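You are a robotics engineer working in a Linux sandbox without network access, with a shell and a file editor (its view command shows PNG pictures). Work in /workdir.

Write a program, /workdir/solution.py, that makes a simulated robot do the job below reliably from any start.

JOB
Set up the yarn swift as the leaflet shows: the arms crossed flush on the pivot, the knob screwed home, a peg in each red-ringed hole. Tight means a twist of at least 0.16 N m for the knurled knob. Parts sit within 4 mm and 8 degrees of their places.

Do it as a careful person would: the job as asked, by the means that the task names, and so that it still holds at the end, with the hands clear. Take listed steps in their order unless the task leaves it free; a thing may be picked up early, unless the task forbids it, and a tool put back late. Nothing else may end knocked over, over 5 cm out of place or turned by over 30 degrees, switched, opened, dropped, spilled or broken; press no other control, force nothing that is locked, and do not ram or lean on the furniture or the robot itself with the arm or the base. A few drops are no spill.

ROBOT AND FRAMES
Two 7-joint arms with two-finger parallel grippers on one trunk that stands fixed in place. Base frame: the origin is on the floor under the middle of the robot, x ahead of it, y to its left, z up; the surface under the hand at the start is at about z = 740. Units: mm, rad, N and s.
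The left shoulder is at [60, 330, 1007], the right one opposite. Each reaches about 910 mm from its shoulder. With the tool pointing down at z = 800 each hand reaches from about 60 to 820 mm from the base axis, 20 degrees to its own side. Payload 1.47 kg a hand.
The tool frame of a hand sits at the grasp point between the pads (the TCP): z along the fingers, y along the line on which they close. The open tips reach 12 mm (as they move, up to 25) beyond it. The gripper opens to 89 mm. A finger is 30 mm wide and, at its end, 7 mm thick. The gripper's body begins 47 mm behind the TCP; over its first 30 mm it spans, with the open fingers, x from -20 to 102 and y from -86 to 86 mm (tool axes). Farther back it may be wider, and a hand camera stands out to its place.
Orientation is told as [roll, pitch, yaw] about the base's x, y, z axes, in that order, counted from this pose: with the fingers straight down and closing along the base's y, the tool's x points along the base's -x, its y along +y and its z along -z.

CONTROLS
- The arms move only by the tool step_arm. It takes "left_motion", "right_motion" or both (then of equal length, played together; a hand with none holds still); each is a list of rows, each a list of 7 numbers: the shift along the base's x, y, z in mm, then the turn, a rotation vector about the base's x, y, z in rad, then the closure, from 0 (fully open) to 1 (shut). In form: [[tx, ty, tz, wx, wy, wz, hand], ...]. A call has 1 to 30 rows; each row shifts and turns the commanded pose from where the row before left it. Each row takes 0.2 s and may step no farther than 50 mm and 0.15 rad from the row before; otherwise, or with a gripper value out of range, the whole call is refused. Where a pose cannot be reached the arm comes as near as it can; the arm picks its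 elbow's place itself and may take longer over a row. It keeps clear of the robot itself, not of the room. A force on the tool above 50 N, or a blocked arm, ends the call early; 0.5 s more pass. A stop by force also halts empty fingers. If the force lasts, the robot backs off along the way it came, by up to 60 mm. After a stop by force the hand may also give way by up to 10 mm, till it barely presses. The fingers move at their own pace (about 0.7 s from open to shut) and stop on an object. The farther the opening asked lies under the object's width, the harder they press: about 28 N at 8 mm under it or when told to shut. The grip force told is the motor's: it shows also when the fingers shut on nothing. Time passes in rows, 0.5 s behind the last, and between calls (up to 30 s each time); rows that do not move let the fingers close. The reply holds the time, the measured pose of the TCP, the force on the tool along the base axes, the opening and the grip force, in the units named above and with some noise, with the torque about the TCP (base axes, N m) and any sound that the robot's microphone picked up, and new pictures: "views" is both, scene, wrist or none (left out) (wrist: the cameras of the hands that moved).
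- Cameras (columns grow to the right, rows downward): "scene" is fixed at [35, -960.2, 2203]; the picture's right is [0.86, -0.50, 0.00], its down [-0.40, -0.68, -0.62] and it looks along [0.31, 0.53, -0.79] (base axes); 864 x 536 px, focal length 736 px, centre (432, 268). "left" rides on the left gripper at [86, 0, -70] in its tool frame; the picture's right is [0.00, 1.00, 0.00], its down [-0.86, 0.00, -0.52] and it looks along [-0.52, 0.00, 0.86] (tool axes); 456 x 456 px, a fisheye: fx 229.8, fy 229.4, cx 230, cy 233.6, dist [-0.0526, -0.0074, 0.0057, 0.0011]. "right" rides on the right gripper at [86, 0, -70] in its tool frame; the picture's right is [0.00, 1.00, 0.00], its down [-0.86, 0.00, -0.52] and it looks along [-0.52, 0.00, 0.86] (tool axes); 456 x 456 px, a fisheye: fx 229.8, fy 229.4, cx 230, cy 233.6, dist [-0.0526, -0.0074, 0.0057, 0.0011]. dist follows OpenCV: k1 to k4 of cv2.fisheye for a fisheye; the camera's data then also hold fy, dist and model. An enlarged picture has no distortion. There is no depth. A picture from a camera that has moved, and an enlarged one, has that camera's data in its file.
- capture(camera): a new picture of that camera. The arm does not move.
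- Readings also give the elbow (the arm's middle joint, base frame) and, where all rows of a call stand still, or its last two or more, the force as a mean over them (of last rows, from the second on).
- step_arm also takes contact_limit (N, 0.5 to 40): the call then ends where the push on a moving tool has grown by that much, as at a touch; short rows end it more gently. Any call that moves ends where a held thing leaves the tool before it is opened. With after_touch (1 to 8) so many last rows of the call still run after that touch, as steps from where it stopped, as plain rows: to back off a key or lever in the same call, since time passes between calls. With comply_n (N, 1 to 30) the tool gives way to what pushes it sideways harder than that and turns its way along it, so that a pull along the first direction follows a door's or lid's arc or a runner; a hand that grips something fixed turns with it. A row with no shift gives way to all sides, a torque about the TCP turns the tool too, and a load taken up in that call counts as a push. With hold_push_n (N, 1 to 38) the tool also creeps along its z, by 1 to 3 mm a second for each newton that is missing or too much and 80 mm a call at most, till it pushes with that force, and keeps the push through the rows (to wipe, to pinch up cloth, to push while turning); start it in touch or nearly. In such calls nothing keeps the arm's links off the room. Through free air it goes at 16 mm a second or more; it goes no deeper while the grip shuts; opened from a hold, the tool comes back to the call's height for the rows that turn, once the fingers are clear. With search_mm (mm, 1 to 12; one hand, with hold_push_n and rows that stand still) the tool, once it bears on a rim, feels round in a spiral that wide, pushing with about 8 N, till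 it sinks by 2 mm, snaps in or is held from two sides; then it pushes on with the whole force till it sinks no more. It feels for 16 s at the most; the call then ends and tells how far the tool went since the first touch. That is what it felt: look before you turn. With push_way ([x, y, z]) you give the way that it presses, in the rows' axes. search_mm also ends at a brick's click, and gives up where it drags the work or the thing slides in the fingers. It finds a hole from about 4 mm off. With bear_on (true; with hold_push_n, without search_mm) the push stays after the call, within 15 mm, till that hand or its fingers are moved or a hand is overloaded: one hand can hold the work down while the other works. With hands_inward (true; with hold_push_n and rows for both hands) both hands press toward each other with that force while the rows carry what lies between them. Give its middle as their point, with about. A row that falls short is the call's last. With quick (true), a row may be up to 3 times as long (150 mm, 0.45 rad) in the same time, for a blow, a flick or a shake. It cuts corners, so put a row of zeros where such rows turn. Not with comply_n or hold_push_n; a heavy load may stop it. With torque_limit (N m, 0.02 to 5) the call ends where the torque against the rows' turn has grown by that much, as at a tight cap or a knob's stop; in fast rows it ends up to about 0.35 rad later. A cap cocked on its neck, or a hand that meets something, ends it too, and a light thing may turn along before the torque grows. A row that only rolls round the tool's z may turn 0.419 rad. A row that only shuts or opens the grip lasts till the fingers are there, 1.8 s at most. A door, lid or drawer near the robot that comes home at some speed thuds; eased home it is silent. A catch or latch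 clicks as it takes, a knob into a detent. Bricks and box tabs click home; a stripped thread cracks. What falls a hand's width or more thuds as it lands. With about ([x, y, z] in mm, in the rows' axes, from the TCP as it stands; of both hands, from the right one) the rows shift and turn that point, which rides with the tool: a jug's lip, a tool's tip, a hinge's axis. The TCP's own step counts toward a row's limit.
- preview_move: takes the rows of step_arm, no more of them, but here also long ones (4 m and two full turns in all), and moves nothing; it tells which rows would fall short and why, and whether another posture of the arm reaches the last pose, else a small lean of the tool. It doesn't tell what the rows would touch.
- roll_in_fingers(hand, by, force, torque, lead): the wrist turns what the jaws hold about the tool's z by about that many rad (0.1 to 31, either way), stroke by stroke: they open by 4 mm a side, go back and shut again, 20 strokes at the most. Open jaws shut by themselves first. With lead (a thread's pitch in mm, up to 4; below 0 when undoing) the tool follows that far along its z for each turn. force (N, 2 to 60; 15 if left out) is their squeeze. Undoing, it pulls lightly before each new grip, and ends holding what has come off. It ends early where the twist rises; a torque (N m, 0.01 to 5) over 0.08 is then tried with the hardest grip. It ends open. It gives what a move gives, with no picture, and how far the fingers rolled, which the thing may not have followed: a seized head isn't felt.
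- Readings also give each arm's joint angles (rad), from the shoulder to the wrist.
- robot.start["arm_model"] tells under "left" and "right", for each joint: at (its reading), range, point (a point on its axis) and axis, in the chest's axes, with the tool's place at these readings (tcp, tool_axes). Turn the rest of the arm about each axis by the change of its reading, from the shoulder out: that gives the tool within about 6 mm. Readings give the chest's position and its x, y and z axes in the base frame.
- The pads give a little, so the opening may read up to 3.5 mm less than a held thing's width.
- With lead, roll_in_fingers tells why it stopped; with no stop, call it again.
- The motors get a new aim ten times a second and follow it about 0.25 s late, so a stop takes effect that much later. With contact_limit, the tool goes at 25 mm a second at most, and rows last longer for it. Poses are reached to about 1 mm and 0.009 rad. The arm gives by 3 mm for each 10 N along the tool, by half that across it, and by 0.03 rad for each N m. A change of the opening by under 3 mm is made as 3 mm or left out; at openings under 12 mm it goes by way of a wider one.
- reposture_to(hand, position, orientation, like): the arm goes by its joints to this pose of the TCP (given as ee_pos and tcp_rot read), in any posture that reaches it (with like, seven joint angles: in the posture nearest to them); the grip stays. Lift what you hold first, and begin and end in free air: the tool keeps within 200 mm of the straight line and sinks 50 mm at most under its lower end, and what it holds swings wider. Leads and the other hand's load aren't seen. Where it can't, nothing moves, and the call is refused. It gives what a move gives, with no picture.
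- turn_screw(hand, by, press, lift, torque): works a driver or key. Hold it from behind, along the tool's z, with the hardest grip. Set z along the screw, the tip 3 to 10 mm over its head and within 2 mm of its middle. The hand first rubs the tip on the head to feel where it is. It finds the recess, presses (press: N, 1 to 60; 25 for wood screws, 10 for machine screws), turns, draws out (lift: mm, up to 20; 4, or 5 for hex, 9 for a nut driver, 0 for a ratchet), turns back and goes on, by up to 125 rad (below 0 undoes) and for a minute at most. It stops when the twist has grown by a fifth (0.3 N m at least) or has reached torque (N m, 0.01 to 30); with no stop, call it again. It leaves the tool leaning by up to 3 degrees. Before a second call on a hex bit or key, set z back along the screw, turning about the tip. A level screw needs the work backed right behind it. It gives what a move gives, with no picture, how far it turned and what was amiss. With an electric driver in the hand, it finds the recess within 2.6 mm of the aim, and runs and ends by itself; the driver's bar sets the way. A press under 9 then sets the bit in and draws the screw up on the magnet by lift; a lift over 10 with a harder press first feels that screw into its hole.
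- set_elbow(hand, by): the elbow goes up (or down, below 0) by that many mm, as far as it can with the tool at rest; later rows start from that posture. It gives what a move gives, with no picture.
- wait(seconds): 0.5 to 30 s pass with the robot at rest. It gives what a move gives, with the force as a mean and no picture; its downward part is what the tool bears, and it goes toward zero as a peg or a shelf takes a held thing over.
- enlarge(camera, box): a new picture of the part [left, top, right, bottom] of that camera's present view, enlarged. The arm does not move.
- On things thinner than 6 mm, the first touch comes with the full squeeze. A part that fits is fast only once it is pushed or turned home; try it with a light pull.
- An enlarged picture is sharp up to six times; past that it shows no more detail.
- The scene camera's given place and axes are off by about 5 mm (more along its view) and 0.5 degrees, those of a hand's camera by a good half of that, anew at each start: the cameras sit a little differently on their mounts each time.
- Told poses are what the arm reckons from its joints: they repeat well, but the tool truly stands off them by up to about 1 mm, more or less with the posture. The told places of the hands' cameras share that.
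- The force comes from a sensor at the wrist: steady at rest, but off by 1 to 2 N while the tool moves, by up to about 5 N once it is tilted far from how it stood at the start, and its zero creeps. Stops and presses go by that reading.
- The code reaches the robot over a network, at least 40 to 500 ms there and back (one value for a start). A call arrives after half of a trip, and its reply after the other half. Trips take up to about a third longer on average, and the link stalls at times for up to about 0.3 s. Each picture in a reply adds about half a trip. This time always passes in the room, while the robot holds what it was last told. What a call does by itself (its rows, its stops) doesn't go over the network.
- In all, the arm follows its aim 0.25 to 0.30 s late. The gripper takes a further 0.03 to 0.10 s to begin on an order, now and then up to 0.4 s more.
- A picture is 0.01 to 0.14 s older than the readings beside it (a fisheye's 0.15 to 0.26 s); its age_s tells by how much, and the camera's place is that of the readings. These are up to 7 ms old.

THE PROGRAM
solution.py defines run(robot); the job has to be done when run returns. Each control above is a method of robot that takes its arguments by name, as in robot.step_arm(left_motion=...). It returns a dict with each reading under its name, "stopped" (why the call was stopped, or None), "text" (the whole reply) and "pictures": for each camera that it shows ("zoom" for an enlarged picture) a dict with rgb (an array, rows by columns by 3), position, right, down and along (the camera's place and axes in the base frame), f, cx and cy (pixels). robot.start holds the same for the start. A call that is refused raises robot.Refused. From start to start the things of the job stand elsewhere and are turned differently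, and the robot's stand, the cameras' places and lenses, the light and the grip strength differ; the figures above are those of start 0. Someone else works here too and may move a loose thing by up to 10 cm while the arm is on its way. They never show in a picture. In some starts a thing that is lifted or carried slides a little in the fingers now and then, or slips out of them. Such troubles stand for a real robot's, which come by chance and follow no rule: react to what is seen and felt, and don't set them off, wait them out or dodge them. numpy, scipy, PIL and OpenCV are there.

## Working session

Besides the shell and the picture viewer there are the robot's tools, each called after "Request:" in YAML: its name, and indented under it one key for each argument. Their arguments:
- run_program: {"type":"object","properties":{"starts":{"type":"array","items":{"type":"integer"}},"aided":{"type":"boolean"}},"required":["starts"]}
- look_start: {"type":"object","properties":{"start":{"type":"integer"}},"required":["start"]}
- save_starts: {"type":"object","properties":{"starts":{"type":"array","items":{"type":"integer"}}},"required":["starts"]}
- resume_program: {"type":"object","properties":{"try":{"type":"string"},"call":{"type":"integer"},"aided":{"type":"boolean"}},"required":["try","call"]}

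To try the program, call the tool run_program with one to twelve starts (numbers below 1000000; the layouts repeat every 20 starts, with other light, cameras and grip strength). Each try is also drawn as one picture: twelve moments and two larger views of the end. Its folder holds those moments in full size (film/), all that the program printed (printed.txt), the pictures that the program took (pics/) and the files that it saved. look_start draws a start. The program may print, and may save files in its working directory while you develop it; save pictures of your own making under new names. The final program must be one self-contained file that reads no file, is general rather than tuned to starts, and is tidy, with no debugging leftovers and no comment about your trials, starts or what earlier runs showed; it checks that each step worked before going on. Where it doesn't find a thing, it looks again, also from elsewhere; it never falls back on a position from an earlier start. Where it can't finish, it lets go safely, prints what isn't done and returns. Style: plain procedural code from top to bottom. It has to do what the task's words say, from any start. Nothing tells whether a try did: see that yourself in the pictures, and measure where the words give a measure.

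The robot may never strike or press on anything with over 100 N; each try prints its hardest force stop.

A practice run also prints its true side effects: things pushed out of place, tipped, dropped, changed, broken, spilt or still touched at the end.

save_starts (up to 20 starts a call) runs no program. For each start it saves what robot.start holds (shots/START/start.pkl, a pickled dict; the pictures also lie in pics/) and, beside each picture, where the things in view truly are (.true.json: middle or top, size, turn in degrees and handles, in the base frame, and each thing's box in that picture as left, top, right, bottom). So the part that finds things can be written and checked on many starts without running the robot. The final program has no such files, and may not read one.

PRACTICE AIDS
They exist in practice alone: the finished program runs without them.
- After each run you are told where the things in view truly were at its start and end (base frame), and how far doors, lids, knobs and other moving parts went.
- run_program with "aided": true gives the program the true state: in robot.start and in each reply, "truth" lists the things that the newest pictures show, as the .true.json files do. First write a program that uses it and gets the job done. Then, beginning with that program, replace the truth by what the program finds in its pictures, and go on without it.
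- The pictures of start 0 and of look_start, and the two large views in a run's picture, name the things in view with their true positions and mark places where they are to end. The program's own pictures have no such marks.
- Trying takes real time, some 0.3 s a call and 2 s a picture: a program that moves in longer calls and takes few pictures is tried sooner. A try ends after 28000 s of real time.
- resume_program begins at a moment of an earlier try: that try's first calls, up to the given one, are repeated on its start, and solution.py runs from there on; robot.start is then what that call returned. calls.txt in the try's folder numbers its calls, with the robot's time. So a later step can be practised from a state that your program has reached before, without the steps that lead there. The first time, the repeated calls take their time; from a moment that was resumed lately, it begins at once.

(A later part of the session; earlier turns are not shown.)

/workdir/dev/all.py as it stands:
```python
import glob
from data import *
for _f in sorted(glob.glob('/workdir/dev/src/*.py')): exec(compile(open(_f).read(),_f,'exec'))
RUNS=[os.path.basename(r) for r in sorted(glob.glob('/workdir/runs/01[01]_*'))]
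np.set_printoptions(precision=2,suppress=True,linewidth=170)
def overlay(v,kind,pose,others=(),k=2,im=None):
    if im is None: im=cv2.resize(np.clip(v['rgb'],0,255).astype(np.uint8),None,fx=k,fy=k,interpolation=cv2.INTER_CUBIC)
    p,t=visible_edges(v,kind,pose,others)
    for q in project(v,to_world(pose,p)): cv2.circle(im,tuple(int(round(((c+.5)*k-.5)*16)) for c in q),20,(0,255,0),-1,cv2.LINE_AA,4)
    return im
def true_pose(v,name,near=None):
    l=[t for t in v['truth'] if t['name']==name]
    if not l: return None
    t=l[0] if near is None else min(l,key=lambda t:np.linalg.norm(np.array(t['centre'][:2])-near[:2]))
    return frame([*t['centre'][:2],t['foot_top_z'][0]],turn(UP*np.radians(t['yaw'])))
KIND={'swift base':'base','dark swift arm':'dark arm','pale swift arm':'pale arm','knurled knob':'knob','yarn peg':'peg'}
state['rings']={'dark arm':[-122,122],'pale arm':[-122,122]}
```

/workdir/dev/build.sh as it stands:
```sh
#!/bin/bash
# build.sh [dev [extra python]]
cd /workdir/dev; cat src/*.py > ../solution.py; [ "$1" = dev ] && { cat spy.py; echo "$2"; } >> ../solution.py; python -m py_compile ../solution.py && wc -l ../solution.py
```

```bash
cd /workdir && cat dev/src/40_plan.py
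```

```text
# ---------------------------------------------------------------- room to move

# Rough solids of each kind of thing: (round or square, height of the middle, half sizes).
SOLIDS = {
    'base': [(True, 6, (82, 82, 6)), (True, 25, (32, 32, 25)), (True, 66, (4, 4, 16))],
    'knob': [(True, 11.5, (17, 17, 11.5))],
    'peg': [(True, 53, (11, 11, 53))],
    'holder': [(False, 3, (28, 27, 10))],
    'leaflet': [(False, 164, (60, 225, 180))],
    **dict.fromkeys(ARMS, [(False, 9, (180, 16, 9))]),
}

# The ways to grip a part: the tool's lean against the part's own upright, and how far along
# the part from the usual point. Most of them are for parts that have fallen.
SLANTS = (0.6, -0.6, 0.8, -0.8, -0.95, -1.57, 1.57)
GRIPS = {'knob': [(lean, 0) for lean in (0, 0.2, -0.3, 0.4, *SLANTS, -2.35, 2.35)],
         'peg': [(lean, 0) for lean in (0, 0.2, -0.3, 0.4)] + [(lean, drop) for drop in (0, 27, 47, 70) for lean in SLANTS],
         **dict.fromkeys(ARMS, [(lean, drop) for drop in (0, 50) for lean in (0, 0.2, -0.3, 0.4, 0.6, 0.8)])}
HOVER = 55.0

# Where each part is held (ahead, aside, up) while the camera looks past it at its seat.
LOOKOUT = {'knob': (-22, 0, 42), 'peg': (-10, 0, 34), **dict.fromkeys(ARMS, (0, 65, 46))}


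def loose_parts(kind):
    return [part for part in state['loose'] if part['kind'] == kind]


def mounted_things(swift=None):
    return [(kind, (state['swift'] if swift is None else swift) @ seat) for kind, seat in state['mounted']]


def things_about(without=None, swift=None):
    """Everything known to stand on the table, as (kind, pose)."""
    loose = [(part['kind'], part['pose']) for part in state['loose'] if part is not without]
    return mounted_things(swift) + loose + state['scenery']


def solids_of(things):
    solids = []
    for kind, pose in things:
        if kind == 'leaflet':
            pose = pose @ frame(axes=turn([0, np.arctan2(LEAFLET_DEPTH, LEAFLET_HEIGHT), 0])) @ frame([45, 0, 0])
        solids += [(is_round, pose @ frame(UP * middle), np.array(half, float)) for is_round, middle, half in SOLIDS[kind]]
    return solids


def gripper_balls(width):
    """Balls (x, y, z, radius) that cover the hand, the finger tips first."""
    tip, side = finger_reach(width), width / 2
    fingers = [(8, side + 5, tip - 8, 8), (-8, side + 5, tip - 8, 8), (0, side + 9, tip - 30, 16),
               (0, side + 16, -32, 20), (0, side + 20, -62, 22), (0, 25, -100, 42), (82, 12, -70, 26)]
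    return np.array([(x, way * y, z, radius) for x, y, z, radius in fingers for way in (-1, 1)]
                    + [(50, 0, -80, 30), (0, 0, -155, 52), (0, 0, -225, 62)], float)


def part_balls(kind):
    if kind in ARMS:
        return np.array([(x, y, 9, 11) for x in np.linspace(-172, 172, 21) for y in (-7, 7)], float)
    if kind == 'peg':
        return np.array([(0, 0, z, 11) for z in np.linspace(9, 97, 7)], float)
    return np.array([(0, 0, 13, 18) if kind == 'knob' else (0, 0, 32, 34)], float)


def room(poses, balls, solids):
    """The least gap between the solids and the balls, over all these poses of the balls' frame."""
    middles = np.array([to_world(pose, balls[:, :3]) for pose in poses])
    gap = 100.0
    for is_round, pose, half in solids:
        local = abs(to_local(pose, middles))
        if is_round:
            local[..., 0], local[..., 1] = np.hypot(local[..., 0], local[..., 1]), 0
        gap = min(gap, (np.linalg.norm(np.maximum(local - half, 0), axis=-1) - balls[:, 3]).min())
    return gap


def pose_cost(hand, pose, width, solids, floor, rise=HOVER):
    """How awkward it is to come down on a tool pose from above; infinite where it can't be done."""
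    if pose[2, 2] > -0.5:
        return np.inf
    margin = min(reach_margin(hand, pose), reach_margin(hand, shifted(pose, UP * rise)))
    balls = gripper_balls(width)
    if margin < 0 or (to_world(pose, balls[4:, :3])[:, 2] - balls[4:, 3]).min() < floor + 2:
        return np.inf
    solids = [solid for solid in solids if solid[1][2, 3] + abs(solid[1][2, :3]) @ solid[2] > floor + 1]
    gap = room([shifted(pose, UP * lift) for lift in np.linspace(0, rise, 4)], balls, solids)
    if gap < 1.5:
        return np.inf
    return 15 / (margin + 10) + 6 / (gap + 2) + 0.1 * abs(swing_and_twist(hand, pose)[1])


def spins(kind, pose):
    """The poses in which a part looks just the same."""
    if kind in ARMS:
        return [pose, spun(pose, np.pi)]
    if abs(pose[2, 2]) < 0.9:
        pose = spun(pose, bearing(-pose[2, :3]))
        return [pose, spun(pose, np.pi)]
    return [spun(pose, angle) for angle in np.arange(24) * np.pi / 12]


def grip_point(kind, drop):
    return GRIP_POINT[kind] - drop * (heading(0) if kind in ARMS else UP)


def grasp_pose(kind, pose, lean, drop=0):
    """The tool pose that takes a part in this way, the finger tips clear of what it rests on."""
    tip, point = finger_reach(GRIP_WIDTH[kind]), to_world(pose, grip_point(kind, drop))
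    roll = roll_of(pose) if kind in ARMS else 0
    axes = pose[:3, :3] @ turn([-roll * np.pi / 2, 0, 0]) @ tool_axes(0, lean)
    point[2] += 15 * (roll % 2)
    tool = frame(point - (tip - 12) * axes[:, 2], axes)
    corners = to_world(tool, [(x, y, tip - 3) for x in (-12, 12) for y in (-20, 20)])
    tool[2, 3] += max(0.0, lowest(kind, pose) + 5.5 - corners[:, 2].min())
    x, _, z = to_local(tool, point)
    return tool if abs(x) < 10 and z < tip - 2.5 and axes[2, 2] < -0.5 else None


def grasps_of(kind, pose, style):
    """All grasps of a part in one of its GRIPS, each with the like-looking pose that it belongs to."""
    return [(grasp, same) for same in spins(kind, pose) if (grasp := grasp_pose(kind, same, *style)) is not None]


def best_way(part, seat, things):
    """The handiest way to bring a part to its seat, as (cost, hand, grasp pose, style of grip)."""
    kind, solids = part['kind'], solids_of(things)
    floor, best = lowest(kind, part['pose']), (np.inf, None, None, None)
    overhead = solids_of([(other, pose) for other, pose in things if other in ARMS and lowest(other, pose) > floor + 15])
    if room([shifted(part['pose'], UP * lift) for lift in (20, 40, 60)], part_balls(kind), overhead) < 2:
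        return best
    for (lean, drop), hand in itertools.product(GRIPS[kind], HANDS):
        extra = 2 * abs(lean) + drop / 80 + 1.5 * (drop > 0) + 0.3 * (hand != state['busy'])
        if extra < best[0]:
            grasps = grasps_of(kind, part['pose'], (lean, drop))
            costs = [extra + pose_cost(hand, grasp, OPENING[kind], solids, floor) for grasp, _ in grasps]
            for index in np.argsort(costs)[:2]:
                grasp, pose = grasps[index]
                hold = np.linalg.inv(grasp) @ pose
                if costs[index] < best[0]:
                    cost = costs[index] + best_put(hand, kind, hold, seat, solids)[0]
                    best = (cost, hand, grasp, (lean, drop)) if cost < best[0] else best
    return best


def best_put(hand, kind, hold, seat, solids):
    """The handiest tool pose that sets a held part in its seat, and its cost."""
    options = []
    for pose in spins(kind, seat):
        tool = pose @ np.linalg.inv(hold)
        cost = pose_cost(hand, tool, OPENING[kind], solids, lowest(kind, seat))
        if kind == 'peg':
            cost += 0.3 * abs(unit(tool[:2, 0]) @ unit(seat[:2, 3] - state['swift'][:2, 3]))
        options.append((cost, tool))
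    return min(options, key=lambda option: option[0])


def cross_room(swift, kinds, without=None):
    """The gap between these arms, seated on a swift, and the things round it."""
    around = [(part['kind'], part['pose']) for part in state['loose'] if part is not without] + state['scenery']
    return room([swift @ SEATS[kind] for kind in kinds], part_balls(ARMS[0]), solids_of(around))


def plan_step(kind, seat, swift):
    """The handiest way to bring a loose part of this kind to a seat on the swift, and that part."""
    options = [((np.inf, None, None, None), None)]
    for part in loose_parts(kind):
        if kind not in ARMS or cross_room(swift, [kind], part) > -2:
            options.append((best_way(part, swift @ seat, things_about(part, swift)), part))
    return min(options, key=lambda option: option[0][0])


def hand_balls(hand):
    """Balls that cover the hand and what it holds."""
    balls, held = gripper_balls(state['width'][hand]), state['held'].get(hand)
    if not held:
        return balls
    own = part_balls(held['kind'])
    return np.vstack([balls, np.c_[to_world(held['hold'], own[:, :3]), own[:, 3]]])


def lookout(hand, put, solids):
    """A tool pose beside and above the one that seats the held part, from which the camera sees past it."""
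    options, offset = [], LOOKOUT[state['held'][hand]['kind']]
    for side, rise in itertools.product((-1, 1), (1, 1.65)):
        stand = shifted(put, turn(UP * bearing(put[:3, 0])) @ np.multiply(offset, (1, side, rise)))
        gap = room([stand] + poses_between(hand, stand, at_height(put, stand[2, 3]), 4), hand_balls(hand), solids)
        cost = 10 * max(0, 8 - gap) + 2 * max(0, 10 - reach_margin(hand, stand)) + 20 * rise
        options.append((cost + apart(stand, state['aim'][hand]) / 30, stand))
    return min(options, key=lambda option: option[0])[1]


def plan_route(hand, goal):
    """Way points to a tool pose: up only as far as need be, across, and down."""
    start, balls, solids = state['aim'][hand], hand_balls(hand), solids_of(things_about())
    solids.append((False, frame(UP * (TABLE - 50)), np.array([3000, 3000, 50])))
    floor = min(start[2, 3], goal[2, 3]) if hand in state['held'] or apart(start, goal) < 130 else TABLE + 190
    inward = unit((state['shoulder'][hand] - (start[:3, 3] + goal[:3, 3]) / 2) * [1, 1, 0])
    choices = itertools.product((0, 15, 35, 60, 100, 150, 210, -30, -60), (0, 90, 180, -90), (0, 50))
    ends, best = min(8.0, room([start, goal], balls, solids) - 0.5), (-np.inf, None)
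    for lift, detour, tuck in sorted(choices, key=lambda choice: abs(choice[0]) + 0.4 * abs(choice[1]) + 2 * choice[2]):
        low, high = (shifted(at_height(pose, max(pose[2, 3], floor + lift)), tuck * inward) for pose in (start, goal))
        middle = shifted(poses_between(hand, low, high, 2, wrist_twist(hand))[0], detour * inward)
        way = [low] + poses_between(hand, low, middle, 10, wrist_twist(hand)) + poses_between(hand, middle, high, 10)
        if tuck:
            way += poses_between(hand, start, low, 4) + poses_between(hand, goal, high, 4)
        margin = min(room(way, balls, solids) - ends, min(reach_margin(hand, pose) for pose in way[1:]) + 8)
        if margin > best[0]:
            best = (margin, [low] + [middle] * (detour != 0) + [high, goal])
        if margin >= 0:
            break
    if best[0] < -6:
        raise Trouble('no clear way for the hand')
    return best[1]


def backed(pose):
    """A tool pose drawn back along the fingers."""
    return pose @ frame(-UP * 80)


def meeting(giver, taker, hold):
    """Where one hand can pass an upside-down arm to the other, both level and facing each other.
    Gives the two tool poses; `hold` is how the taker is to have the arm."""
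    solids, (low, high), options = solids_of(things_about()), state['field'], []
    side = turn([np.pi / 2 if taker == 'right' else -np.pi / 2, 0, 0])
    for x, y, angle in itertools.product(np.arange(380, 640, 40), np.arange(-240, 300, 40), np.linspace(-0.6, 0.6, 5)):
        arm = frame([x, y, TABLE + 215], turn(UP * angle) @ side)
        poses = {giver: arm @ np.linalg.inv(state['held'][giver]['hold']), taker: arm @ np.linalg.inv(hold)}
        margin = min(reach_margin(hand, pose) for hand in HANDS for pose in (poses[hand], backed(poses[hand])))
        if margin > 20:
            gap = min(room([arm], part_balls(ARMS[0]), solids), room(poses.values(), gripper_balls(60), solids))
            stray = np.linalg.norm(arm[:2, 3] - np.clip(arm[:2, 3], low + 40, high))
            options += [(stray + 3 * abs(angle) - min(margin, 90) - min(gap, 40), poses[giver], poses[taker])] * bool(gap > 15)
    if not options:
        raise Trouble('the hands have no room to meet')
    return min(options, key=lambda option: option[0])[1:]


def roomiest_cross():
    """The swift, turned so that its cross will leave the most room for all the steps."""
    best = (np.inf, state['swift'])
    for angle in np.arange(0, np.pi, np.pi / 24):
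        swift = spun(state['swift'], angle)
        cost = 30 / (max(cross_room(swift, ARMS), 0) + 0.3)
        for index, kind in enumerate(ARMS + ('knob',)):
            arms = [(arm, swift @ SEATS[arm]) for arm in ARMS[:index]]
            for part in loose_parts(kind):
                things = [thing for thing in things_about(part) if thing[0] not in ARMS[:index]] + arms
                cost += min(best_way(part, swift @ SEATS[kind], things)[0], 20) if cost < best[0] else 0
        best = min(best, (cost, swift), key=lambda option: option[0])
    return best[1]


def lifting_cost(kind, swift):
    """How awkward it is to lift a loose part of this kind at all."""
    return min(best_way(part, part['pose'], things_about(part, swift))[0] for part in loose_parts(kind))


def helpful_spin(kind, seat):
    """An angle by which the mounted cross can be spun to bring a seat in reach or to uncover a part."""
    arms, options = [arm for arm in ARMS if is_mounted(arm)], [(np.inf, 0)]
    covered = not np.isfinite(lifting_cost(kind, state['swift']))
    for way in (-1, 1) if arms else ():
        least = min(4.0, cross_room(state['swift'], arms) - 1)
        for angle in way * np.arange(0.15, np.pi, 0.15):
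            swift = spun(state['swift'], angle)
            if cross_room(swift, arms) < least:
                break
            options.append((plan_step(kind, seat, swift)[0][0] + abs(angle), angle))
            if covered:
                options.append((lifting_cost(kind, swift) + 3 + abs(angle), angle))
    cost, angle = min(options)
    if not np.isfinite(cost):
        raise Trouble(f'no hand can bring the {kind} to its place')
    return angle


def resting_places(kind, pose):
    """Free poses on the table for a part, the nearest first. A turned part that is not upright is laid on its side."""
    axes = turn(UP * bearing(pose[:3, 0]))
    if kind in ARMS:
        axes = axes @ turn([roll_of(pose) * np.pi / 2, 0, 0])
    elif pose[2, 2] < 0.9:
        axes = turn([0, np.pi / 2 - 0.037 * (kind == 'peg'), 0])
    rest = frame(-axes @ GRIP_POINT[kind], axes)
    rest = shifted(rest, UP * (TABLE - lowest(kind, rest)))
    solids, (low, high) = solids_of(things_about()), state['field']
    spots = [np.array([x, y, 0]) for x in np.arange(low[0], high[0], 45) for y in np.arange(low[1], high[1], 45)]
    for spot in sorted(spots, key=lambda spot: np.linalg.norm(spot - pose[:3, 3])):
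        for angle in (0, 0.8, -0.8, 1.6, -1.6, 2.4, -2.4, np.pi)[:1 if axes[2, 2] > 0.9 and kind not in ARMS else 8]:
            place = shifted(circled(rest, np.zeros(3), angle), spot)
            if room([place], part_balls(kind), solids) > 30:
                yield place


def handy_places(part, seat):
    """Free poses on the table from which a part can be brought to its seat; an arm lies right side up in them."""
    kind, things = part['kind'], things_about(part)
    pose = rolled(part['pose'], -roll_of(part['pose'])) if kind in ARMS else part['pose']
    for place in itertools.islice(resting_places(kind, pose), 600):
        if best_way(dict(part, pose=place), state['swift'] @ seat, things)[0] < 4.5:
            yield place
```

```bash
cd /workdir && cat dev/src/50_look.py; cat dev/lg.sh; cat dev/show.py
```

```text
# ---------------------------------------------------------------- moving about

def check_hold(hand, stop=None):
    held = state['held'].get(hand)
    if held and (read(hand, 'width') < held['width'] - 9 or 'left the tool' in (stop or '')):
        del state['held'][hand]
        raise Trouble(f'the {held["kind"]} slipped out of the fingers')


def go(hand, *goals, **options):
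    """A move through free air: whatever stops it is trouble."""
    stop = move(hand, *goals, **options)
    check_hold(hand, stop)
    if stop:
        raise Trouble(f'the {hand} hand was stopped: {stop}')


def sink(hand, goal, step, force):
    """Go gently to a pose, or until the hand meets something. Tells whether it got there."""
    stop = move(hand, goal, step=step, rest=0, contact_limit=force)
    check_hold(hand, stop)
    return stop is None


def steer(hand, goal, point=(0, 0, 0), within=0.35):
    """Correct the aim until a point of the tool stands, by the readings, where the goal has it."""
    for attempt in range(6):
        here = tool_pose(hand)
        miss, skew = to_world(goal, point) - to_world(here, point), turn_vector(goal[:3, :3] @ here[:3, :3].T)
        state['aim'][hand] = here
        if np.linalg.norm(miss * [1, 1, 0.4]) < within + 0.08 * attempt and np.linalg.norm(skew) < 0.008:
            return
        go(hand, goal if np.linalg.norm(skew) > 0.006 else shifted(here, miss), step=8)


def travel(hand, goal):
    """Take a hand to a pose round all that stands in the way, with the other hand parked."""
    if state['busy'] not in (None, hand):
        park(state['busy'])
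    state['busy'], state['aim'][hand] = hand, tool_pose(hand)
    go(hand, *plan_route(hand, goal), step=25 if hand in state['held'] else 40)


def park(hand):
    state['aim'][hand] = tool_pose(hand)
    go(hand, *plan_route(hand, park_pose(hand)), step=40)
    level_elbow(hand)
    if state['busy'] == hand:
        state['busy'] = None


def vantage(hand, point, distance, twist):
    """A free pose from which the hand's camera sees a point from this distance, or None."""
    solids = solids_of(things_about())
    for lean in (0, 0.25, 0.5, 0.75):
        axes = tool_axes(bearing(point - state['shoulder'][hand]) + twist, lean)
        pose = frame(point - axes @ (state['mount'][hand][:3, 3] + distance * unit(np.array([-0.25, 0, 1]))), axes)
        if pose_cost(hand, pose, state['width'][hand], solids, TABLE, 10) < 1.5:
            return pose
    return None


# ---------------------------------------------------------------- knowing where things are

# The least scores of a thing in wide views, and the least share of its edges in a close-up.
ENOUGH = {'base': 0.5, 'cross': 0.5, 'dark arm': 0.5, 'pale arm': 0.55, 'knob': 0.6, 'peg': 0.78,
          'lying peg': 0.5, 'leaflet': 0.5}
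GOOD_FIT = {'base': 0.62, 'dark arm': 0.74, 'pale arm': 0.74, 'knob': 0.55, 'peg': 0.65}
COUNT = {'dark arm': 1, 'pale arm': 1, 'peg': 4, 'knob': 1}

# How a part may be found, and on what height above the table: the usual way first.
LOOKS = {'knob': [('knob', 0), ('knob', 15), ('knob', 72)],
         'peg': [('peg', HOLDER_FLOOR), ('peg', 55), ('lying peg', 0), ('lying peg', 15), ('lying peg', 68)],
         **{kind: [(kind, floor) for floor in (0, 13, 28, HUB_TOP, 68)] for kind in ARMS}}
LYING_PEG = frame([97, 0, 7.4], turn([0, 0.037 - np.pi / 2, 0]))


def is_mounted(kind):
    return any(kind == other for other, _ in state['mounted'])


def missing(kind):
    return COUNT[kind] - len(loose_parts(kind)) - sum(kind == other for other, _ in state['mounted'])


def note_swift(views, middle, reach):
    """Find the base, or the cross on it, in wide views. Tells whether it was found."""
    kind = 'cross' if is_mounted('dark arm') else 'base'
    score, pose = find(views, kind, middle, reach)[0]
    if score < ENOUGH[kind]:
        return False
    angle = bearing(state['swift'][:3, 0])
    angle += wrap(bearing(pose[:3, 0]) - angle, np.pi) * (kind != 'base')
    state['swift'] = frame([*pose[:2, 3], TABLE], turn(UP * angle))
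    return True


def note_parts(views, kind, middle, reach):
    """Find the missing parts of a kind in wide views: standing as usual, or else in any way."""
    while missing(kind):
        known, options = [thing for thing in things_about() if thing[0] not in ('holder', 'leaflet')], []
        for look, floor in LOOKS[kind]:
            area = (state['swift'][:2, 3], 190) if floor > 30 else (middle, reach)
            for score, pose in find(views, look, *area, 3, floor, known):
                score -= 0.15 * sum(np.linalg.norm(pose[:3, 3] - place) < 20 for place in state['false leads'])
                score -= 0.001 * np.linalg.norm(pose[:2, 3] - np.clip(pose[:2, 3], *state['field']))
                if score > ENOUGH[look]:
                    options.append((score, look, floor, pose))
            if options and options[0][0] > 0.9:
                break
        if not options:
            return
        _, look, floor, pose = max(options, key=lambda option: option[0])
        fallen = (look, floor) != LOOKS[kind][0] or kind != 'peg' and state['disturbed']
        state['loose'].append({'kind': kind, 'pose': pose @ LYING_PEG if look == 'lying peg' else pose,
                               'lead': pose[:3, 3], 'fallen': fallen})


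def note_holder():
    """The pegs' holder lies round those that stand as usual; it is kept until they show that it has moved."""
    places = [part['pose'] for part in loose_parts('peg') if not part['fallen']]
    known = [pose for kind, pose in state['scenery'] if kind == 'holder']
    if any(all(apart(place, pose) > 15 for pose in known) for place in places):
        row = max((one[:3, 3] - other[:3, 3] for one in places for other in places), key=np.linalg.norm)
        axes = turn(UP * bearing(row)) if row.any() or not known else known[0][:3, :3]
        state['scenery'] = [thing for thing in state['scenery'] if thing[0] != 'holder']
        state['scenery'] += [('holder', frame(place[:3, 3], axes)) for place in places]


def survey(views):
    """Sweep both cameras high over the table, adding to the views, and find everything anew."""
    middle, reach = [560, 100], [420, 750]
    for radius, lean in ((400, 0.4), (470, 0.5), (330, 0.1)):
        for hand, side in zip(HANDS, (1, -1)):
            for azimuth in side * np.linspace(0.6, -0.6, 5):
                travel(hand, high_pose(hand, azimuth, radius, lean))
                views.append(capture(hand))
        if not note_swift(views, middle, reach):
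            continue
        state['loose'] = []
        for kind in COUNT:
            note_parts(views, kind, middle, reach)
        if not any(missing(kind) for kind in COUNT):
            break
    if not note_swift(views, state['swift'][:2, 3], 30):
        raise Trouble('the base was not found')
    for score, pose in find(views, 'leaflet', middle, reach, 3):
        if score > ENOUGH['leaflet'] and all(kind != 'leaflet' or apart(pose, known) > 30 for kind, known in state['scenery']):
            state['scenery'].append(('leaflet', pose))
    note_holder()


def look_around(point, hand):
    """Wide views of a place from two sides."""
    point, views = np.array([*point[:2], TABLE]), []
    for twists in ((0.8, 0.4), (-0.8, -0.4, 0.0)):
        poses = [pose for twist in twists if (pose := vantage(hand, point, 350, twist)) is not None]
        if poses:
            travel(hand, poses[0])
            views.append(capture(hand))
    return views


def find_swift_again(hand):
    views = look_around(state['swift'][:3, 3], hand)
    if not (views and note_swift(views, state['swift'][:3, 3], 150)):
        raise Trouble('the swift was not found again')
    return views


def best_fit(view, kind, guesses, pivot, others=()):
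    """The best pose from fitting several (guess, spread), or None where none meets enough edges."""
    fits = [fit(view, kind, guess, spread, pivot, others) + (spread,) for guess, spread in guesses]
    pose, share, spread = max(fits, key=lambda option: option[1])
    if share < 0.8:
        pose, share = max((pose, share), fit(view, kind, pose, spread, pivot, others), key=lambda option: option[1])
    return pose if share > GOOD_FIT[kind] else None


def inspect(hand, kind, pose, spread, spot=None, also=()):
    """Measure a resting thing in a close-up of one spot of it; `also` are further (guess, spread).
    Gives its pose or None, and the view."""
    if spot is None:
        spot = UP * {'base': HUB_TOP, 'knob': 15, 'peg': 80}.get(kind, ARM_HEIGHT)
    half = np.array({'base': (48, 48, 30), 'knob': (26, 26, 10), 'peg': (18, 18, 35)}.get(kind, (42, 30, 0))) + 15 * bool(also)
    corners = [spot + half * (x, y, z) for x, y in ((1, 0), (-1, 0), (0, 1), (0, -1)) for z in (-1, 1)]
    view = close_up(hand, to_world(pose, corners))
    others = [(other, place) for other, place in mounted_things() if other != kind and other != 'peg']
    if view['held']:
        others.append((view['held']['kind'], view['tool'] @ view['held']['hold']))
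    return best_fit(view, kind, [(pose, spread), *also], spot, others), view


def fallen_poses(kind, pose):
    """Further (guess, spread) for a part that may have fallen and come to rest in some odd way."""
    if kind in ARMS:
        return [(rolled(pose @ frame([x, 0, 0], turn([0, pitch, 0])), quarters), [8, 6, 6, 0.08, 0.06, 0.06])
                for x in (-15, 0, 15) for pitch in (-0.2, 0, 0.2) for quarters in range(4)]
    if kind == 'peg':
        head = np.array(GRIP_POINT[kind])
        return [(nudged(pose, np.array([0, 0, 0, 0, pitch, 0]), head), [6, 5, 5, 0.06, 0.08, 0])
                for pitch in (-0.3, -0.15, 0, 0.15, 0.3)]
    attitudes = [np.eye(3), turn([np.pi, 0, 0])] + [turn(heading(angle) * np.pi / 2) for angle in np.arange(12) * np.pi / 6]
    poses = [frame(to_world(pose, GRIP_POINT[kind]) - axes @ GRIP_POINT[kind], axes) for axes in attitudes]
    return [(shifted(other, UP * (lowest(kind, pose) - lowest(kind, other))), [5, 5, 5, 0.15, 0.15, 0]) for other in poses]


def inspect_hold(hand):
    """Measure how the part sits in the fingers. Tells whether it could be made out."""
    held = state['held'][hand]
    kind, pose = held['kind'], tool_pose(hand) @ held['hold']
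    spots = {'knob': [(x, y, 12) for x in (-27, 27) for y in (-22, 22)],
             'peg': [(x, 0, z) for x in (-16, 16) for z in (-4, PEG_LENGTH)]}.get(kind, [(-25, 0, 18), (60, 0, 18)])
    view = close_up(hand, to_world(pose, spots))
    pose = spun(pose, 0 if kind in ARMS else bearing(to_local(frame(axes=pose[:3, :3]), view['tool'][:3, 1])) - np.pi / 2)
    for slack, pitches in ((1, [0]), (2.5, [0, -0.15, 0.15]), (3, [-0.5, -0.3, 0.3, 0.5])):
        spread = [2.5 * slack, 0.7, 2 * slack, 0.007 * slack, 0.03 * slack, 0.01 * (kind in ARMS)]
        guesses = [(nudged(pose, np.array([0, 0, 0, 0, pitch, 0]), held['point']), spread) for pitch in pitches]
        found = best_fit(view, kind, guesses, held['point'])
        if found is not None:
            held['hold'] = np.linalg.inv(view['tool']) @ found
            return True
    return False


def calibrate_on(hand, kind, pose):
    """Learn how the hand's camera sits from views of one thing with the wrist turned three ways, and correct
    the thing's pose. Nothing is learnt if the thing is out of reach, is not seen well or does not stay still."""
    spot = UP * (HUB_TOP if kind == 'base' else PROFILES[kind][-1][1] if kind in PROFILES else ARM_HEIGHT)
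    point, found, views, places = to_world(pose, spot), pose, [], []
    stands = [[stand for twist in twists if (stand := vantage(hand, point, 165, twist)) is not None]
              for twists in ((1.4, 1.0, 0.6), (0.0,), (-1.4, -1.0, -0.6))]
    if not all(stands):
        return
    for stand, *_ in stands:
        travel(hand, stand)
        found, view = inspect(hand, kind, found, [5, 5, 4, 0.004, 0.004, 0.03 * (kind in ARMS)])
        if found is None:
            return
        views.append(view)
        places.append(to_world(found, spot))
    error, miss = camera_error(views, places, point[2])
    if miss < 0.9:
        state['camera error'][hand] = error
        state['calibrated'].add(hand)
        pose[:2, 3] = (view['told'] @ error @ np.linalg.inv(view['pose']) @ found)[:2, 3]


def calibrate(hand):
    """Unless it is known, learn how the hand's camera sits: on the base, or else on a loose part."""
    parts = [(part['kind'], part['pose']) for part in state['loose'] if not part['fallen']]
    for kind, pose in [('base', state['swift'])] + parts:
        if hand not in state['calibrated']:
            calibrate_on(hand, kind, pose)


def examine(part):
    """Measure from close by how a part lies that may have fallen; forget it if it isn't there."""
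    kind, middle = part['kind'], to_world(part['pose'], part_balls(part['kind'])[:, :3].mean(0))
    hands = sorted(HANDS, key=lambda hand: hand != state['busy'])
    stands = [(hand, stand) for hand in hands for twist in (0, 0.9, -0.9)
              if (stand := vantage(hand, middle, 170, twist)) is not None]
    for hand, stand in stands[:3]:
        calibrate(hand)
        travel(hand, stand)
        pose, _ = inspect(hand, kind, part['pose'], [4, 4, 3, 0.02, 0.02, 0.03], also=fallen_poses(kind, part['pose']))
        if pose is not None:
            return part.update(pose=pose, fallen=False)
    state['false leads'].append(part['lead'])
    state['loose'] = [other for other in state['loose'] if other is not part]


def ring_seats():
    """The seats of the pegs: on each half of each arm, the hole with the most red round it."""
    views, seats, rings = find_swift_again(state['busy']), [], {kind: [] for kind in ARMS}
    patch = np.array([(x, y, 0) for x in np.arange(-12, 13, 2) for y in np.arange(-12, 13, 2)])
    for kind in ARMS:
        for way in (-1, 1):
            grid = to_world(state['swift'] @ SEATS[kind], [patch + (way * hole, 0, 0) for hole in PEG_HOLES])
            red = top_view(views, grid[..., :2], HUB_TOP + ARM_HEIGHT)[..., COLOURS.index('reddish')].mean(1)
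            if not red.max() > np.median(red) + 0.05:
                raise Trouble('the red rings could not be made out')
            rings[kind].append(way * PEG_HOLES[np.argmax(red)])
            seats.append(SEATS[kind] @ frame([rings[kind][-1], 0, ARM_HEIGHT - PEG_TIP]))
    state['rings'] = rings
    return seats
#!/bin/bash
# lg.sh RUN [from [to]] : log without finds/steers, only the best fit of each moment
python - "$@" <<'P'
import sys,glob,re
L=open(glob.glob(f'/workdir/runs/{sys.argv[1]}*')[0]+'/log.txt').read().split('\n'); a=int((sys.argv+[0])[2]); b=int((sys.argv+[9999,9999])[3]) if len(sys.argv)>3 else 9999
best=None
for l in L:
    m=re.match(r'(\d+)s +(\w+)',l)
    if not m or not a<=int(m[1])<=b: continue
    if m[2]=='fit':
        s=float(re.search(r'([\d.]+) d \[',l)[1])
        if best and best[0]!=m[1]: print(best[2]); best=None
        if not best or s>best[1]: best=(m[1],s,l)
        continue
    if best: print(best[2]); best=None
    if m[2] not in('find','steer','twist'): print(re.sub(r'stopped in row \d+ \(\w+ hand\): ','',l)[:175])
P
from all import *
import sys,pickle
run=glob.glob(f'/workdir/runs/{sys.argv[1]}*')[0]; G=pickle.load(open(run+'/log.pkl','rb')); ims=[]
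for a in sys.argv[3:]:
    if a[0]=='w': ims.append(cv2.resize(G['finds'][int(a[1:])]['rgb'],None,fx=2,fy=2)); continue
    f=G['fits'][int(a)]; v=dict(f['view']); v['rgb']=v['rgb'].astype(np.float32); state['rings']=f['rings']
    ims.append(overlay(v,f['kind'],f['pose'],f['others']))
sheet(ims,min(len(ims),int(sys.argv[2])),size=min(800,1600//int(sys.argv[2])))
```

```bash
cd /workdir
dev/build.sh dev "_STOP='pale arm'"
```

```text
1757 ../solution.py
```

Request:
resume_program:
  try: "019_start25"
  call: 48

```text
start 25: the program ran to its end; ended at 392 s after 117 calls; force stops 0; side effects: none; picture: runs/024_start25/film.png
truly, at the start (base frame, mm): swift base middle [638.0, 85.0, 781.0], turned 37.0 degrees; dark swift arm middle [530.0, 289.0, 749.0], turned -5.0 degrees; pale swift arm middle [589.0, 392.0, 749.0], turned 0.0 degrees; yarn peg middle [465.0, -207.0, 800.0], turned -83.0 degrees; yarn peg middle [517.0, -201.0, 800.0], turned -83.0 degrees; yarn peg middle [568.0, -194.0, 800.0], turned -83.0 degrees; yarn peg middle [620.0, -188.0, 800.0], turned -83.0 degrees; knurled knob middle [376.0, -98.0, 751.0], turned -51.0 degrees; peg holder middle [543.0, -198.0, 750.0], turned -83.0 degrees; knob nut middle [408.0, 488.0, 752.0], turned -90.0 degrees
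truly, at the end (base frame, mm): swift base middle [638.0, 85.0, 781.0], turned 37.0 degrees; dark swift arm middle [638.0, 85.0, 799.0], turned 45.0 degrees; pale swift arm middle [638.0, 85.0, 799.0], turned -45.0 degrees; yarn peg middle [465.0, -207.0, 800.0], turned -83.0 degrees; yarn peg middle [517.0, -201.0, 800.0], turned -83.0 degrees; yarn peg middle [568.0, -194.0, 800.0], turned -83.0 degrees; yarn peg middle [620.0, -188.0, 800.0], turned -83.0 degrees; knurled knob middle [376.0, -98.0, 751.0], turned -51.0 degrees; leaflet middle [883.0, 80.0, 873.0], turned -90.0 degrees; peg holder middle [543.0, -198.0, 750.0], turned -83.0 degrees; basket hoop middle [568.0, 530.0, 747.0], turned 0.0 degrees; knob nut middle [408.0, 488.0, 752.0], turned -90.0 degrees
273s handed over right
299s relayed dark arm True
```

```bash
cd /workdir && dev/lg.sh 024_start25 200 | cut -c1-170 | tail -50
```

```text
202s  fit 3 base  0.81 d [-1.75, -3.32, -8.41] [-0.12, 0.02, 0.0] at [636.16, 81.93, 731.59]
206s  fit 4 base  0.84 d [-1.21, 5.75, 0.24] [0.11, 0.08, -0.0] at [634.88, 87.77, 731.81]
210s  fit 5 base  0.87 d [5.15, 2.59, -0.11] [0.06, -0.13, 0.0] at [640.14, 90.42, 731.69]
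210s calibrate left base True [0.16, 0.52, -9.41]
210s cross 45.0
218s  fit 9 dark arm  0.96 d [14.82, 5.07, 0.57] [-3.8, -12.06, -0.8] at [565.04, 165.72, 760.35]
218s examined dark arm True [565.03, 165.72, 760.29] up [-0.02, 0.07, -1.0]
232s  fit 43 dark arm  0.85 d [-1.18, -1.44, 3.03] [0.1, 0.16, 0.12] at [563.28, 165.97, 757.2]
240s  grip right 32.0 [-0.4, 1.1, 2.7] [0.38, 0.86, 0.59, 1.51, -0.6, 0.99, 0.56]
243s pick True dark arm right lean (0, 50) w 32.0 F 28.3 twist -0.22
243s meeting [328.67, 192.13, 954.78] [462.0, 227.05, 955.0]
261s  grip left 32.0 [0.2, 0.0, 0.2] [-0.75, 0.34, 0.4, 2.27, 1.18, 1.66, -1.01]
273s handed over right
288s  stop left the force on the tool changed by as muc [560.5, 202.6, 770.0]
288s  lower True at [0.5, 0.6, 2.95] F [0.0, 0.5, 0.3]
299s relayed dark arm True
302s  fit 44 dark arm  0.94 d [-1.4, -0.62, 0.12] [-0.33, -0.17, -0.06] at [527.79, 179.7, 740.12]
302s examined dark arm True [527.77, 179.69, 740.09] up [0.0, -0.01, 1.0]
308s  fit 81 dark arm  0.95 d [-0.48, 0.0, -0.45] [0.02, 0.08, 0.07] at [527.34, 179.41, 739.65]
315s  grip left 32.0 [0.1, 0.7, 0.4] [0.23, 0.34, 0.15, 2.26, -0.1, 0.55, 1.05]
317s pick True dark arm left lean (0, 0) w 32.0 F 28.2 twist 0.98
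319s  fit 82 dark arm held 0.9 d [0.38, 0.36, 0.45] [0.2, 0.22, -0.14] at [593.13, 131.77, 836.12]
334s  stop left the force on the tool changed by as muc [609.8, 55.1, 834.9]
334s  lower False at [0.57, -0.06, 17.33] F [-0.1, 0.5, 0.1]
343s  stop left the force on the tool changed by as muc [609.0, 55.3, 817.1]
343s  lower True at [-0.23, 0.14, -0.47] F [-0.1, 0.8, 0.4]
347s  fit 84 dark arm  0.89 d [-0.15, -0.0, -0.11] [-0.22, 0.45, -0.0] at [638.92, 84.9, 789.89]
347s sits dark arm True
352s  fit 85 pale arm  0.89 d [3.14, 1.46, 0.49] [0.14, 0.61, 0.02] at [589.94, 392.51, 740.49]
352s examined pale arm True [589.8, 392.88, 740.69] up [-0.02, 0.02, 1.0]
356s  fit 122 pale arm  0.9 d [-0.05, -0.22, -0.52] [-0.03, 0.0, -0.01] at [589.73, 392.66, 740.17]
363s  grip left 32.0 [0.7, -0.6, 2.4] [-0.14, 0.41, 0.02, 2.14, -0.05, 0.61, -0.08]
365s pick True pale arm left lean (0, 0) w 32.0 F 28.1 twist -0.11
369s  fit 123 pale arm held 0.86 d [0.46, -0.85, -1.14] [0.11, -1.28, -0.12] at [685.13, 130.13, 835.26]
381s  stop left the force on the tool changed by as much [609.3, 114.2, 823.2]
381s  lower False at [0.51, -0.36, 7.57] F [0.4, 0.4, -1.3]
387s  stop left the force on the tool changed by as muc [609.0, 114.8, 816.0]
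387s  lower True at [0.21, 0.24, 0.37] F [0.3, 0.6, 0.2]
391s  fit 125 pale arm  0.95 d [1.44, -0.55, 0.11] [0.12, 0.09, 0.08] at [638.24, 85.39, 790.11]
391s sits pale arm True
```

View /workdir/runs/024_start25/film.png

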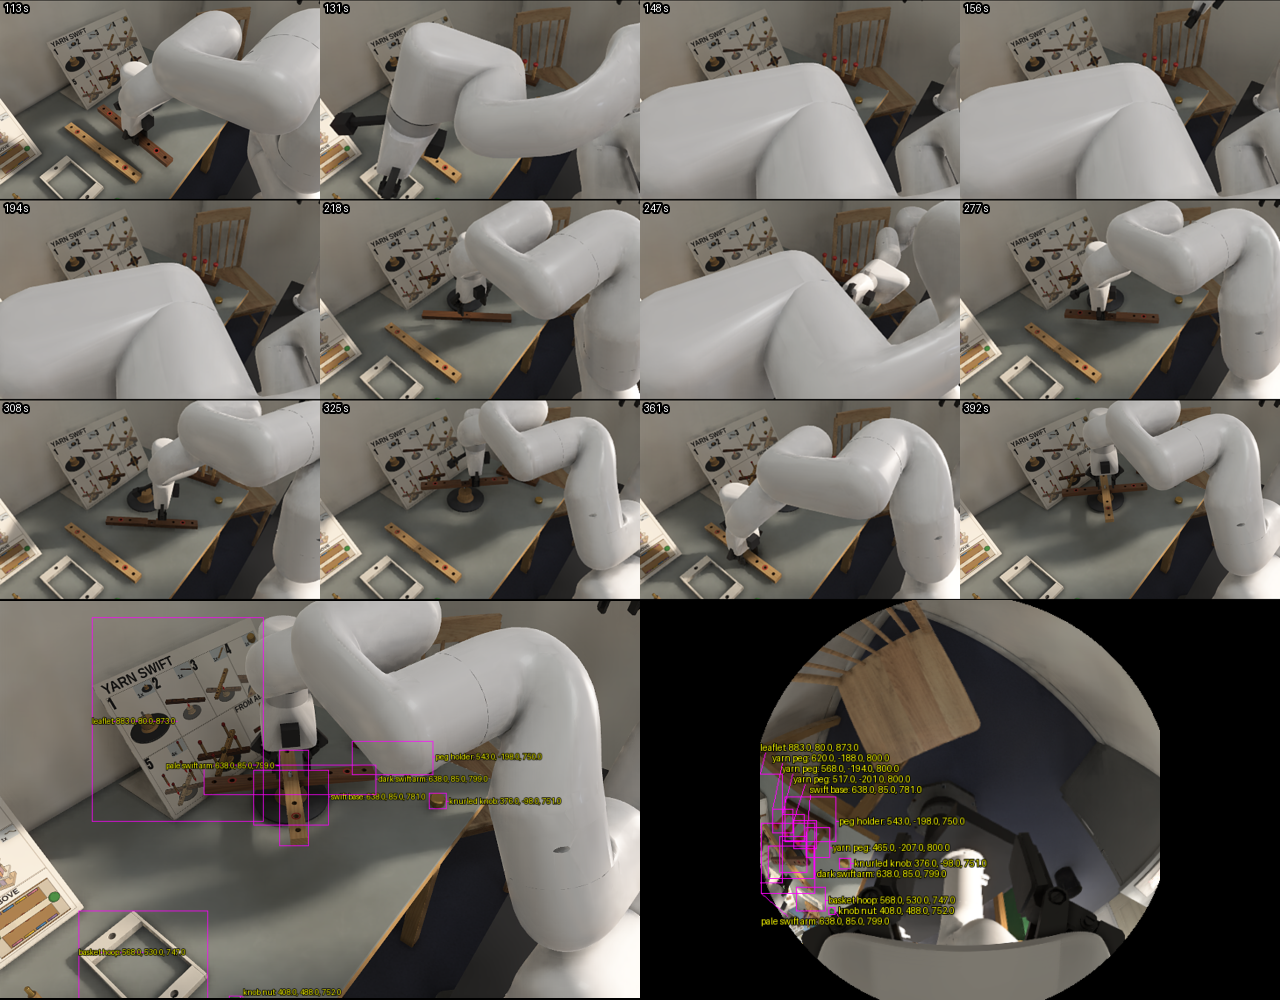

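```bash
cd /workdir && dev/build.sh dev "_STOP='pale arm'; _DONE=['dark arm']"
```

```text
1757 ../solution.py
```

Request:
resume_program:
  try: "019_start30"
  call: 93

```text
start 30: the program ran to its end; ended at 805 s after 293 calls; force stops 0; side effects: none; picture: runs/025_start30/film.png
truly, at the start (base frame, mm): swift base middle [595.0, 38.0, 781.0], turned -128.0 degrees; dark swift arm middle [592.0, 251.0, 749.0], turned -3.0 degrees; pale swift arm middle [567.0, 337.0, 749.0], turned -171.0 degrees; yarn peg middle [515.0, -154.0, 800.0], turned -91.0 degrees; yarn peg middle [567.0, -154.0, 800.0], turned -91.0 degrees; yarn peg middle [619.0, -155.0, 800.0], turned -91.0 degrees; yarn peg middle [671.0, -155.0, 800.0], turned -91.0 degrees; knurled knob middle [750.0, -189.0, 751.0], turned -126.0 degrees; peg holder middle [593.0, -154.0, 750.0], turned -91.0 degrees; knob nut middle [458.0, 438.0, 752.0], turned -90.0 degrees; knob nut middle [458.0, 500.0, 752.0], turned -90.0 degrees; basket hoop middle [618.0, 480.0, 747.0], turned 0.0 degrees
truly, at the end (base frame, mm): swift base middle [596.0, 38.0, 781.0], turned -128.0 degrees; dark swift arm middle [596.0, 38.0, 799.0], turned 45.0 degrees; pale swift arm middle [596.0, 38.0, 799.0], turned -45.0 degrees; yarn peg middle [515.0, -154.0, 800.0], turned -91.0 degrees; yarn peg middle [567.0, -154.0, 800.0], turned -91.0 degrees; yarn peg middle [619.0, -155.0, 800.0], turned -91.0 degrees; yarn peg middle [671.0, -155.0, 800.0], turned -91.0 degrees; knurled knob middle [750.0, -189.0, 751.0], turned -126.0 degrees; peg holder middle [593.0, -154.0, 750.0], turned -91.0 degrees; leaflet middle [900.0, -34.0, 873.0], turned -92.0 degrees; basket handle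 middle [463.0, 660.0, 757.0], turned -90.0 degrees; knob nut middle [458.0, 500.0, 752.0], turned -90.0 degrees; felt carrot middle [463.0, 819.0, 798.0], turned -90.0 degrees; knob nut middle [458.0, 438.0, 752.0], turned -90.0 degrees; felt carrot middle [463.0, 875.0, 798.0], turned -90.0 degrees; basket hoop middle [618.0, 480.0, 747.0], turned 0.0 degrees
351s handed over left
390s relayed pale arm True
Trouble: the pale arm would not go in.
```

```bash
cd /workdir && dev/lg.sh 025_start30 280 | cut -c1-170 | tail -90
```

```text
291s  fit 3 base  0.88 d [0.62, -0.35, 1.47] [-0.06, 0.05, -0.0] at [596.33, 38.24, 741.47]
296s  fit 4 base  0.86 d [-1.55, -0.41, 0.26] [0.07, -0.04, 0.0] at [595.52, 36.91, 741.73]
300s  fit 5 base  0.88 d [-0.82, 1.5, -0.03] [0.07, -0.02, 0.0] at [593.84, 37.43, 741.7]
300s calibrate left base True [-0.78, -0.01, 1.9]
306s  fit 9 pale arm  0.97 d [14.38, 0.5, 3.28] [-0.11, -11.39, 1.47] at [562.79, 297.46, 757.64]
306s examined pale arm True [562.79, 297.46, 757.63] up [-0.0, -0.0, -1.0]
310s  fit 43 pale arm  0.96 d [0.32, -0.23, -0.22] [0.01, -0.04, -0.11] at [563.1, 297.71, 757.85]
317s  grip left 31.9 [-0.4, -0.3, -0.1] [-0.96, 0.65, 1.05, 2.21, -0.86, 0.78, 0.77]
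320s pick True pale arm left lean (0, 0) w 31.9 F 28.0 twist 0.18
320s meeting [538.13, 48.45, 954.48] [622.0, 12.95, 955.0]
340s  grip right 31.9 [0.1, -0.8, -0.4] [0.11, 0.68, 0.1, 1.7, 1.66, 1.4, -0.81]
351s handed over left
377s  stop right the force on the tool changed by as mu [435.3, 254.2, 765.2]
377s  lower True at [0.91, 0.28, -1.85] F [-0.7, -0.6, 0.6]
390s relayed pale arm True
394s  fit 44 pale arm  0.91 d [-2.37, -2.97, -0.25] [0.11, -0.29, -0.78] at [480.29, 257.78, 739.75]
394s examined pale arm True [480.39, 257.87, 739.86] up [0.01, 0.01, 1.0]
398s  fit 81 pale arm  0.94 d [-0.05, 0.12, -0.39] [-0.01, -0.03, -0.11] at [480.34, 257.99, 739.47]
405s  grip right 31.9 [0.9, -1.5, 3.8] [1.07, 1.04, -0.13, 1.04, 0.12, 1.05, 0.84]
408s pick True pale arm right lean (0, 0) w 31.9 F 27.7 twist -0.89
412s  fit 83 dark arm  0.9 d [-0.61, -0.92, 0.87] [-1.28, -0.84, -0.21] at [595.67, 36.94, 790.88]
432s  stop right the force on the tool changed by as muc [566.2, 65.6, 823.6]
432s  lower False at [-0.1, -0.59, 8.48] F [-1.0, -0.1, 0.4]
440s  stop right the force on the tool changed by as muc [566.5, 66.0, 823.7]
440s  lower False at [0.2, -0.19, 8.58] F [-0.3, 0.4, -0.3]
444s  fit 85 dark arm  0.91 d [-1.29, 1.55, 0.39] [-1.2, -0.65, -0.39] at [595.38, 36.73, 790.39]
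456s  stop right the force on the tool changed by as muc [566.7, 66.3, 823.4]
456s  lower False at [0.26, 0.19, 7.45] F [-0.4, -0.2, -1.3]
463s  stop right the force on the tool changed by as muc [566.6, 66.0, 824.2]
463s  lower False at [0.16, -0.11, 8.25] F [-0.1, 0.1, 0.0]
467s  fit 86 pale arm held 0.92 d [-0.02, 0.01, 0.03] [-0.05, -0.0, -0.02] at [550.58, -9.24, 865.8]
485s  stop right the force on the tool changed by as muc [567.4, 66.8, 824.6]
485s  lower False at [0.8, 0.55, 7.96] F [0.0, -0.2, 0.0]
494s  stop right the force on the tool changed by as muc [567.1, 66.1, 824.2]
494s  lower False at [0.5, -0.15, 7.56] F [0.2, -0.1, 0.0]
501s  stop right the force on the tool changed by as muc [566.3, 67.4, 824.1]
501s  lower False at [0.03, 0.42, 7.46] F [-0.1, -0.4, 0.3]
507s  stop right the force on the tool changed by as muc [565.8, 66.8, 823.8]
507s  lower False at [-0.01, 0.48, 7.16] F [-0.1, -0.1, 0.2]
515s  stop right the force on the tool changed by as muc [566.6, 65.5, 824.5]
515s  lower False at [0.46, -0.1, 7.86] F [3.0, 2.7, -3.1]
528s  stop right the force on the tool changed by as muc [566.5, 65.8, 826.1]
528s  lower False at [-0.44, 0.28, 9.46] F [0.2, 0.4, -2.0]
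537s  stop right the force on the tool changed by as muc [567.6, 66.6, 824.2]
537s  lower False at [0.2, 0.43, 7.56] F [-0.9, 0.6, -0.8]
545s  stop right the force on the tool changed by as muc [567.3, 67.3, 824.5]
545s  lower False at [0.23, 0.4, 7.86] F [-0.1, -0.5, -0.5]
549s  fit 89 dark arm  0.93 d [0.36, 1.15, 0.52] [-1.21, -0.67, 0.29] at [596.36, 37.54, 790.53]
563s  stop right the force on the tool changed by as muc [567.8, 66.9, 836.6]
563s  lower False at [0.53, 0.19, 20.49] F [0.1, -0.4, -1.6]
574s  stop right the force on the tool changed by as muc [567.5, 67.1, 824.3]
574s  lower False at [0.23, 0.39, 8.19] F [-0.2, -0.6, -0.5]
583s  stop right the force on the tool changed by as muc [566.0, 67.5, 823.6]
583s  lower False at [-0.08, 0.62, 7.49] F [0.7, -0.5, -0.5]
596s  stop right the force on the tool changed by as muc [566.4, 66.0, 824.6]
596s  lower False at [-0.13, 0.23, 8.49] F [0.3, 0.0, -0.2]
607s  stop right the force on the tool changed by as muc [567.9, 66.7, 824.3]
607s  lower False at [0.18, 1.1, 8.19] F [-0.8, 0.9, -0.8]
616s  stop right the force on the tool changed by as muc [568.0, 66.6, 826.4]
616s  lower False at [-0.46, 0.06, 10.29] F [-0.9, 0.6, -2.1]
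627s  stop right the force on the tool changed by as muc [568.1, 67.3, 826.6]
627s  lower False at [0.09, -0.35, 10.49] F [-0.7, -0.7, -1.3]
632s  stop right the force on the tool changed by as muc [567.2, 67.5, 824.2]
632s  lower False at [0.38, -0.32, 8.09] F [-0.1, -0.3, 0.0]
634s TROUBLE in set_in the pale arm would not go in [566.5, 68.0, 862.0]
636s  fit 90 pale arm held 0.92 d [-0.01, -0.02, 0.09] [-0.01, -0.04, -0.11] at [596.15, 38.46, 861.07]
655s  stop right the force on the tool changed by as mu [440.5, 255.1, 767.1]
655s  lower True at [0.92, 0.78, 1.73] F [-0.6, -0.7, 0.2]
709s survey 12 [593.0, 37.0] [('pale arm', True, 482, 259, 740), ('peg', False, 566, -152, 747), ('peg', False, 617, -152, 747), ('peg', False, 671, -152, 747), ('peg', F
723s  fit 91 pale arm  0.89 d [-0.67, -0.41, -0.64] [0.14, -0.15, -0.94] at [481.42, 258.56, 739.36]
723s examined pale arm True [481.39, 260.14, 741.78] up [-0.0, 0.07, 1.0]
728s  fit 128 pale arm  0.93 d [-0.3, -0.76, -1.45] [-0.02, 0.0, -0.04] at [481.16, 259.45, 740.28]
736s  grip right 32.3 [0.1, -0.6, 0.2] [0.69, 1.07, 0.52, 1.11, -0.48, 1.03, 1.09]
739s pick True pale arm right lean (0, 0) w 32.3 F 27.8 twist -0.88
743s  fit 130 dark arm  0.9 d [2.66, -1.95, 0.3] [-1.33, -0.85, -0.97] at [596.74, 37.45, 790.31]
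762s  stop right the force on the tool changed by as muc [567.1, 67.9, 827.1]
762s  lower False at [0.45, 0.21, 9.27] F [-0.1, -0.5, -0.2]
772s  stop right the force on the tool changed by as muc [567.1, 67.8, 827.1]
772s  lower False at [0.45, 0.11, 9.27] F [-0.3, -0.6, 0.0]
777s  fit 132 dark arm  0.92 d [-1.04, 1.84, 0.78] [-1.15, -0.69, 0.05] at [596.46, 37.62, 790.79]
800s  stop right the force on the tool changed by as mu [566.6, 68.1, 818.4]
800s  lower True at [0.05, 0.31, -0.45] F [0.1, -0.6, 0.2]
804s  fit 133 pale arm  0.96 d [1.94, 0.49, -0.15] [-0.19, 0.19, 0.19] at [595.96, 38.36, 789.85]
804s sits pale arm True
```

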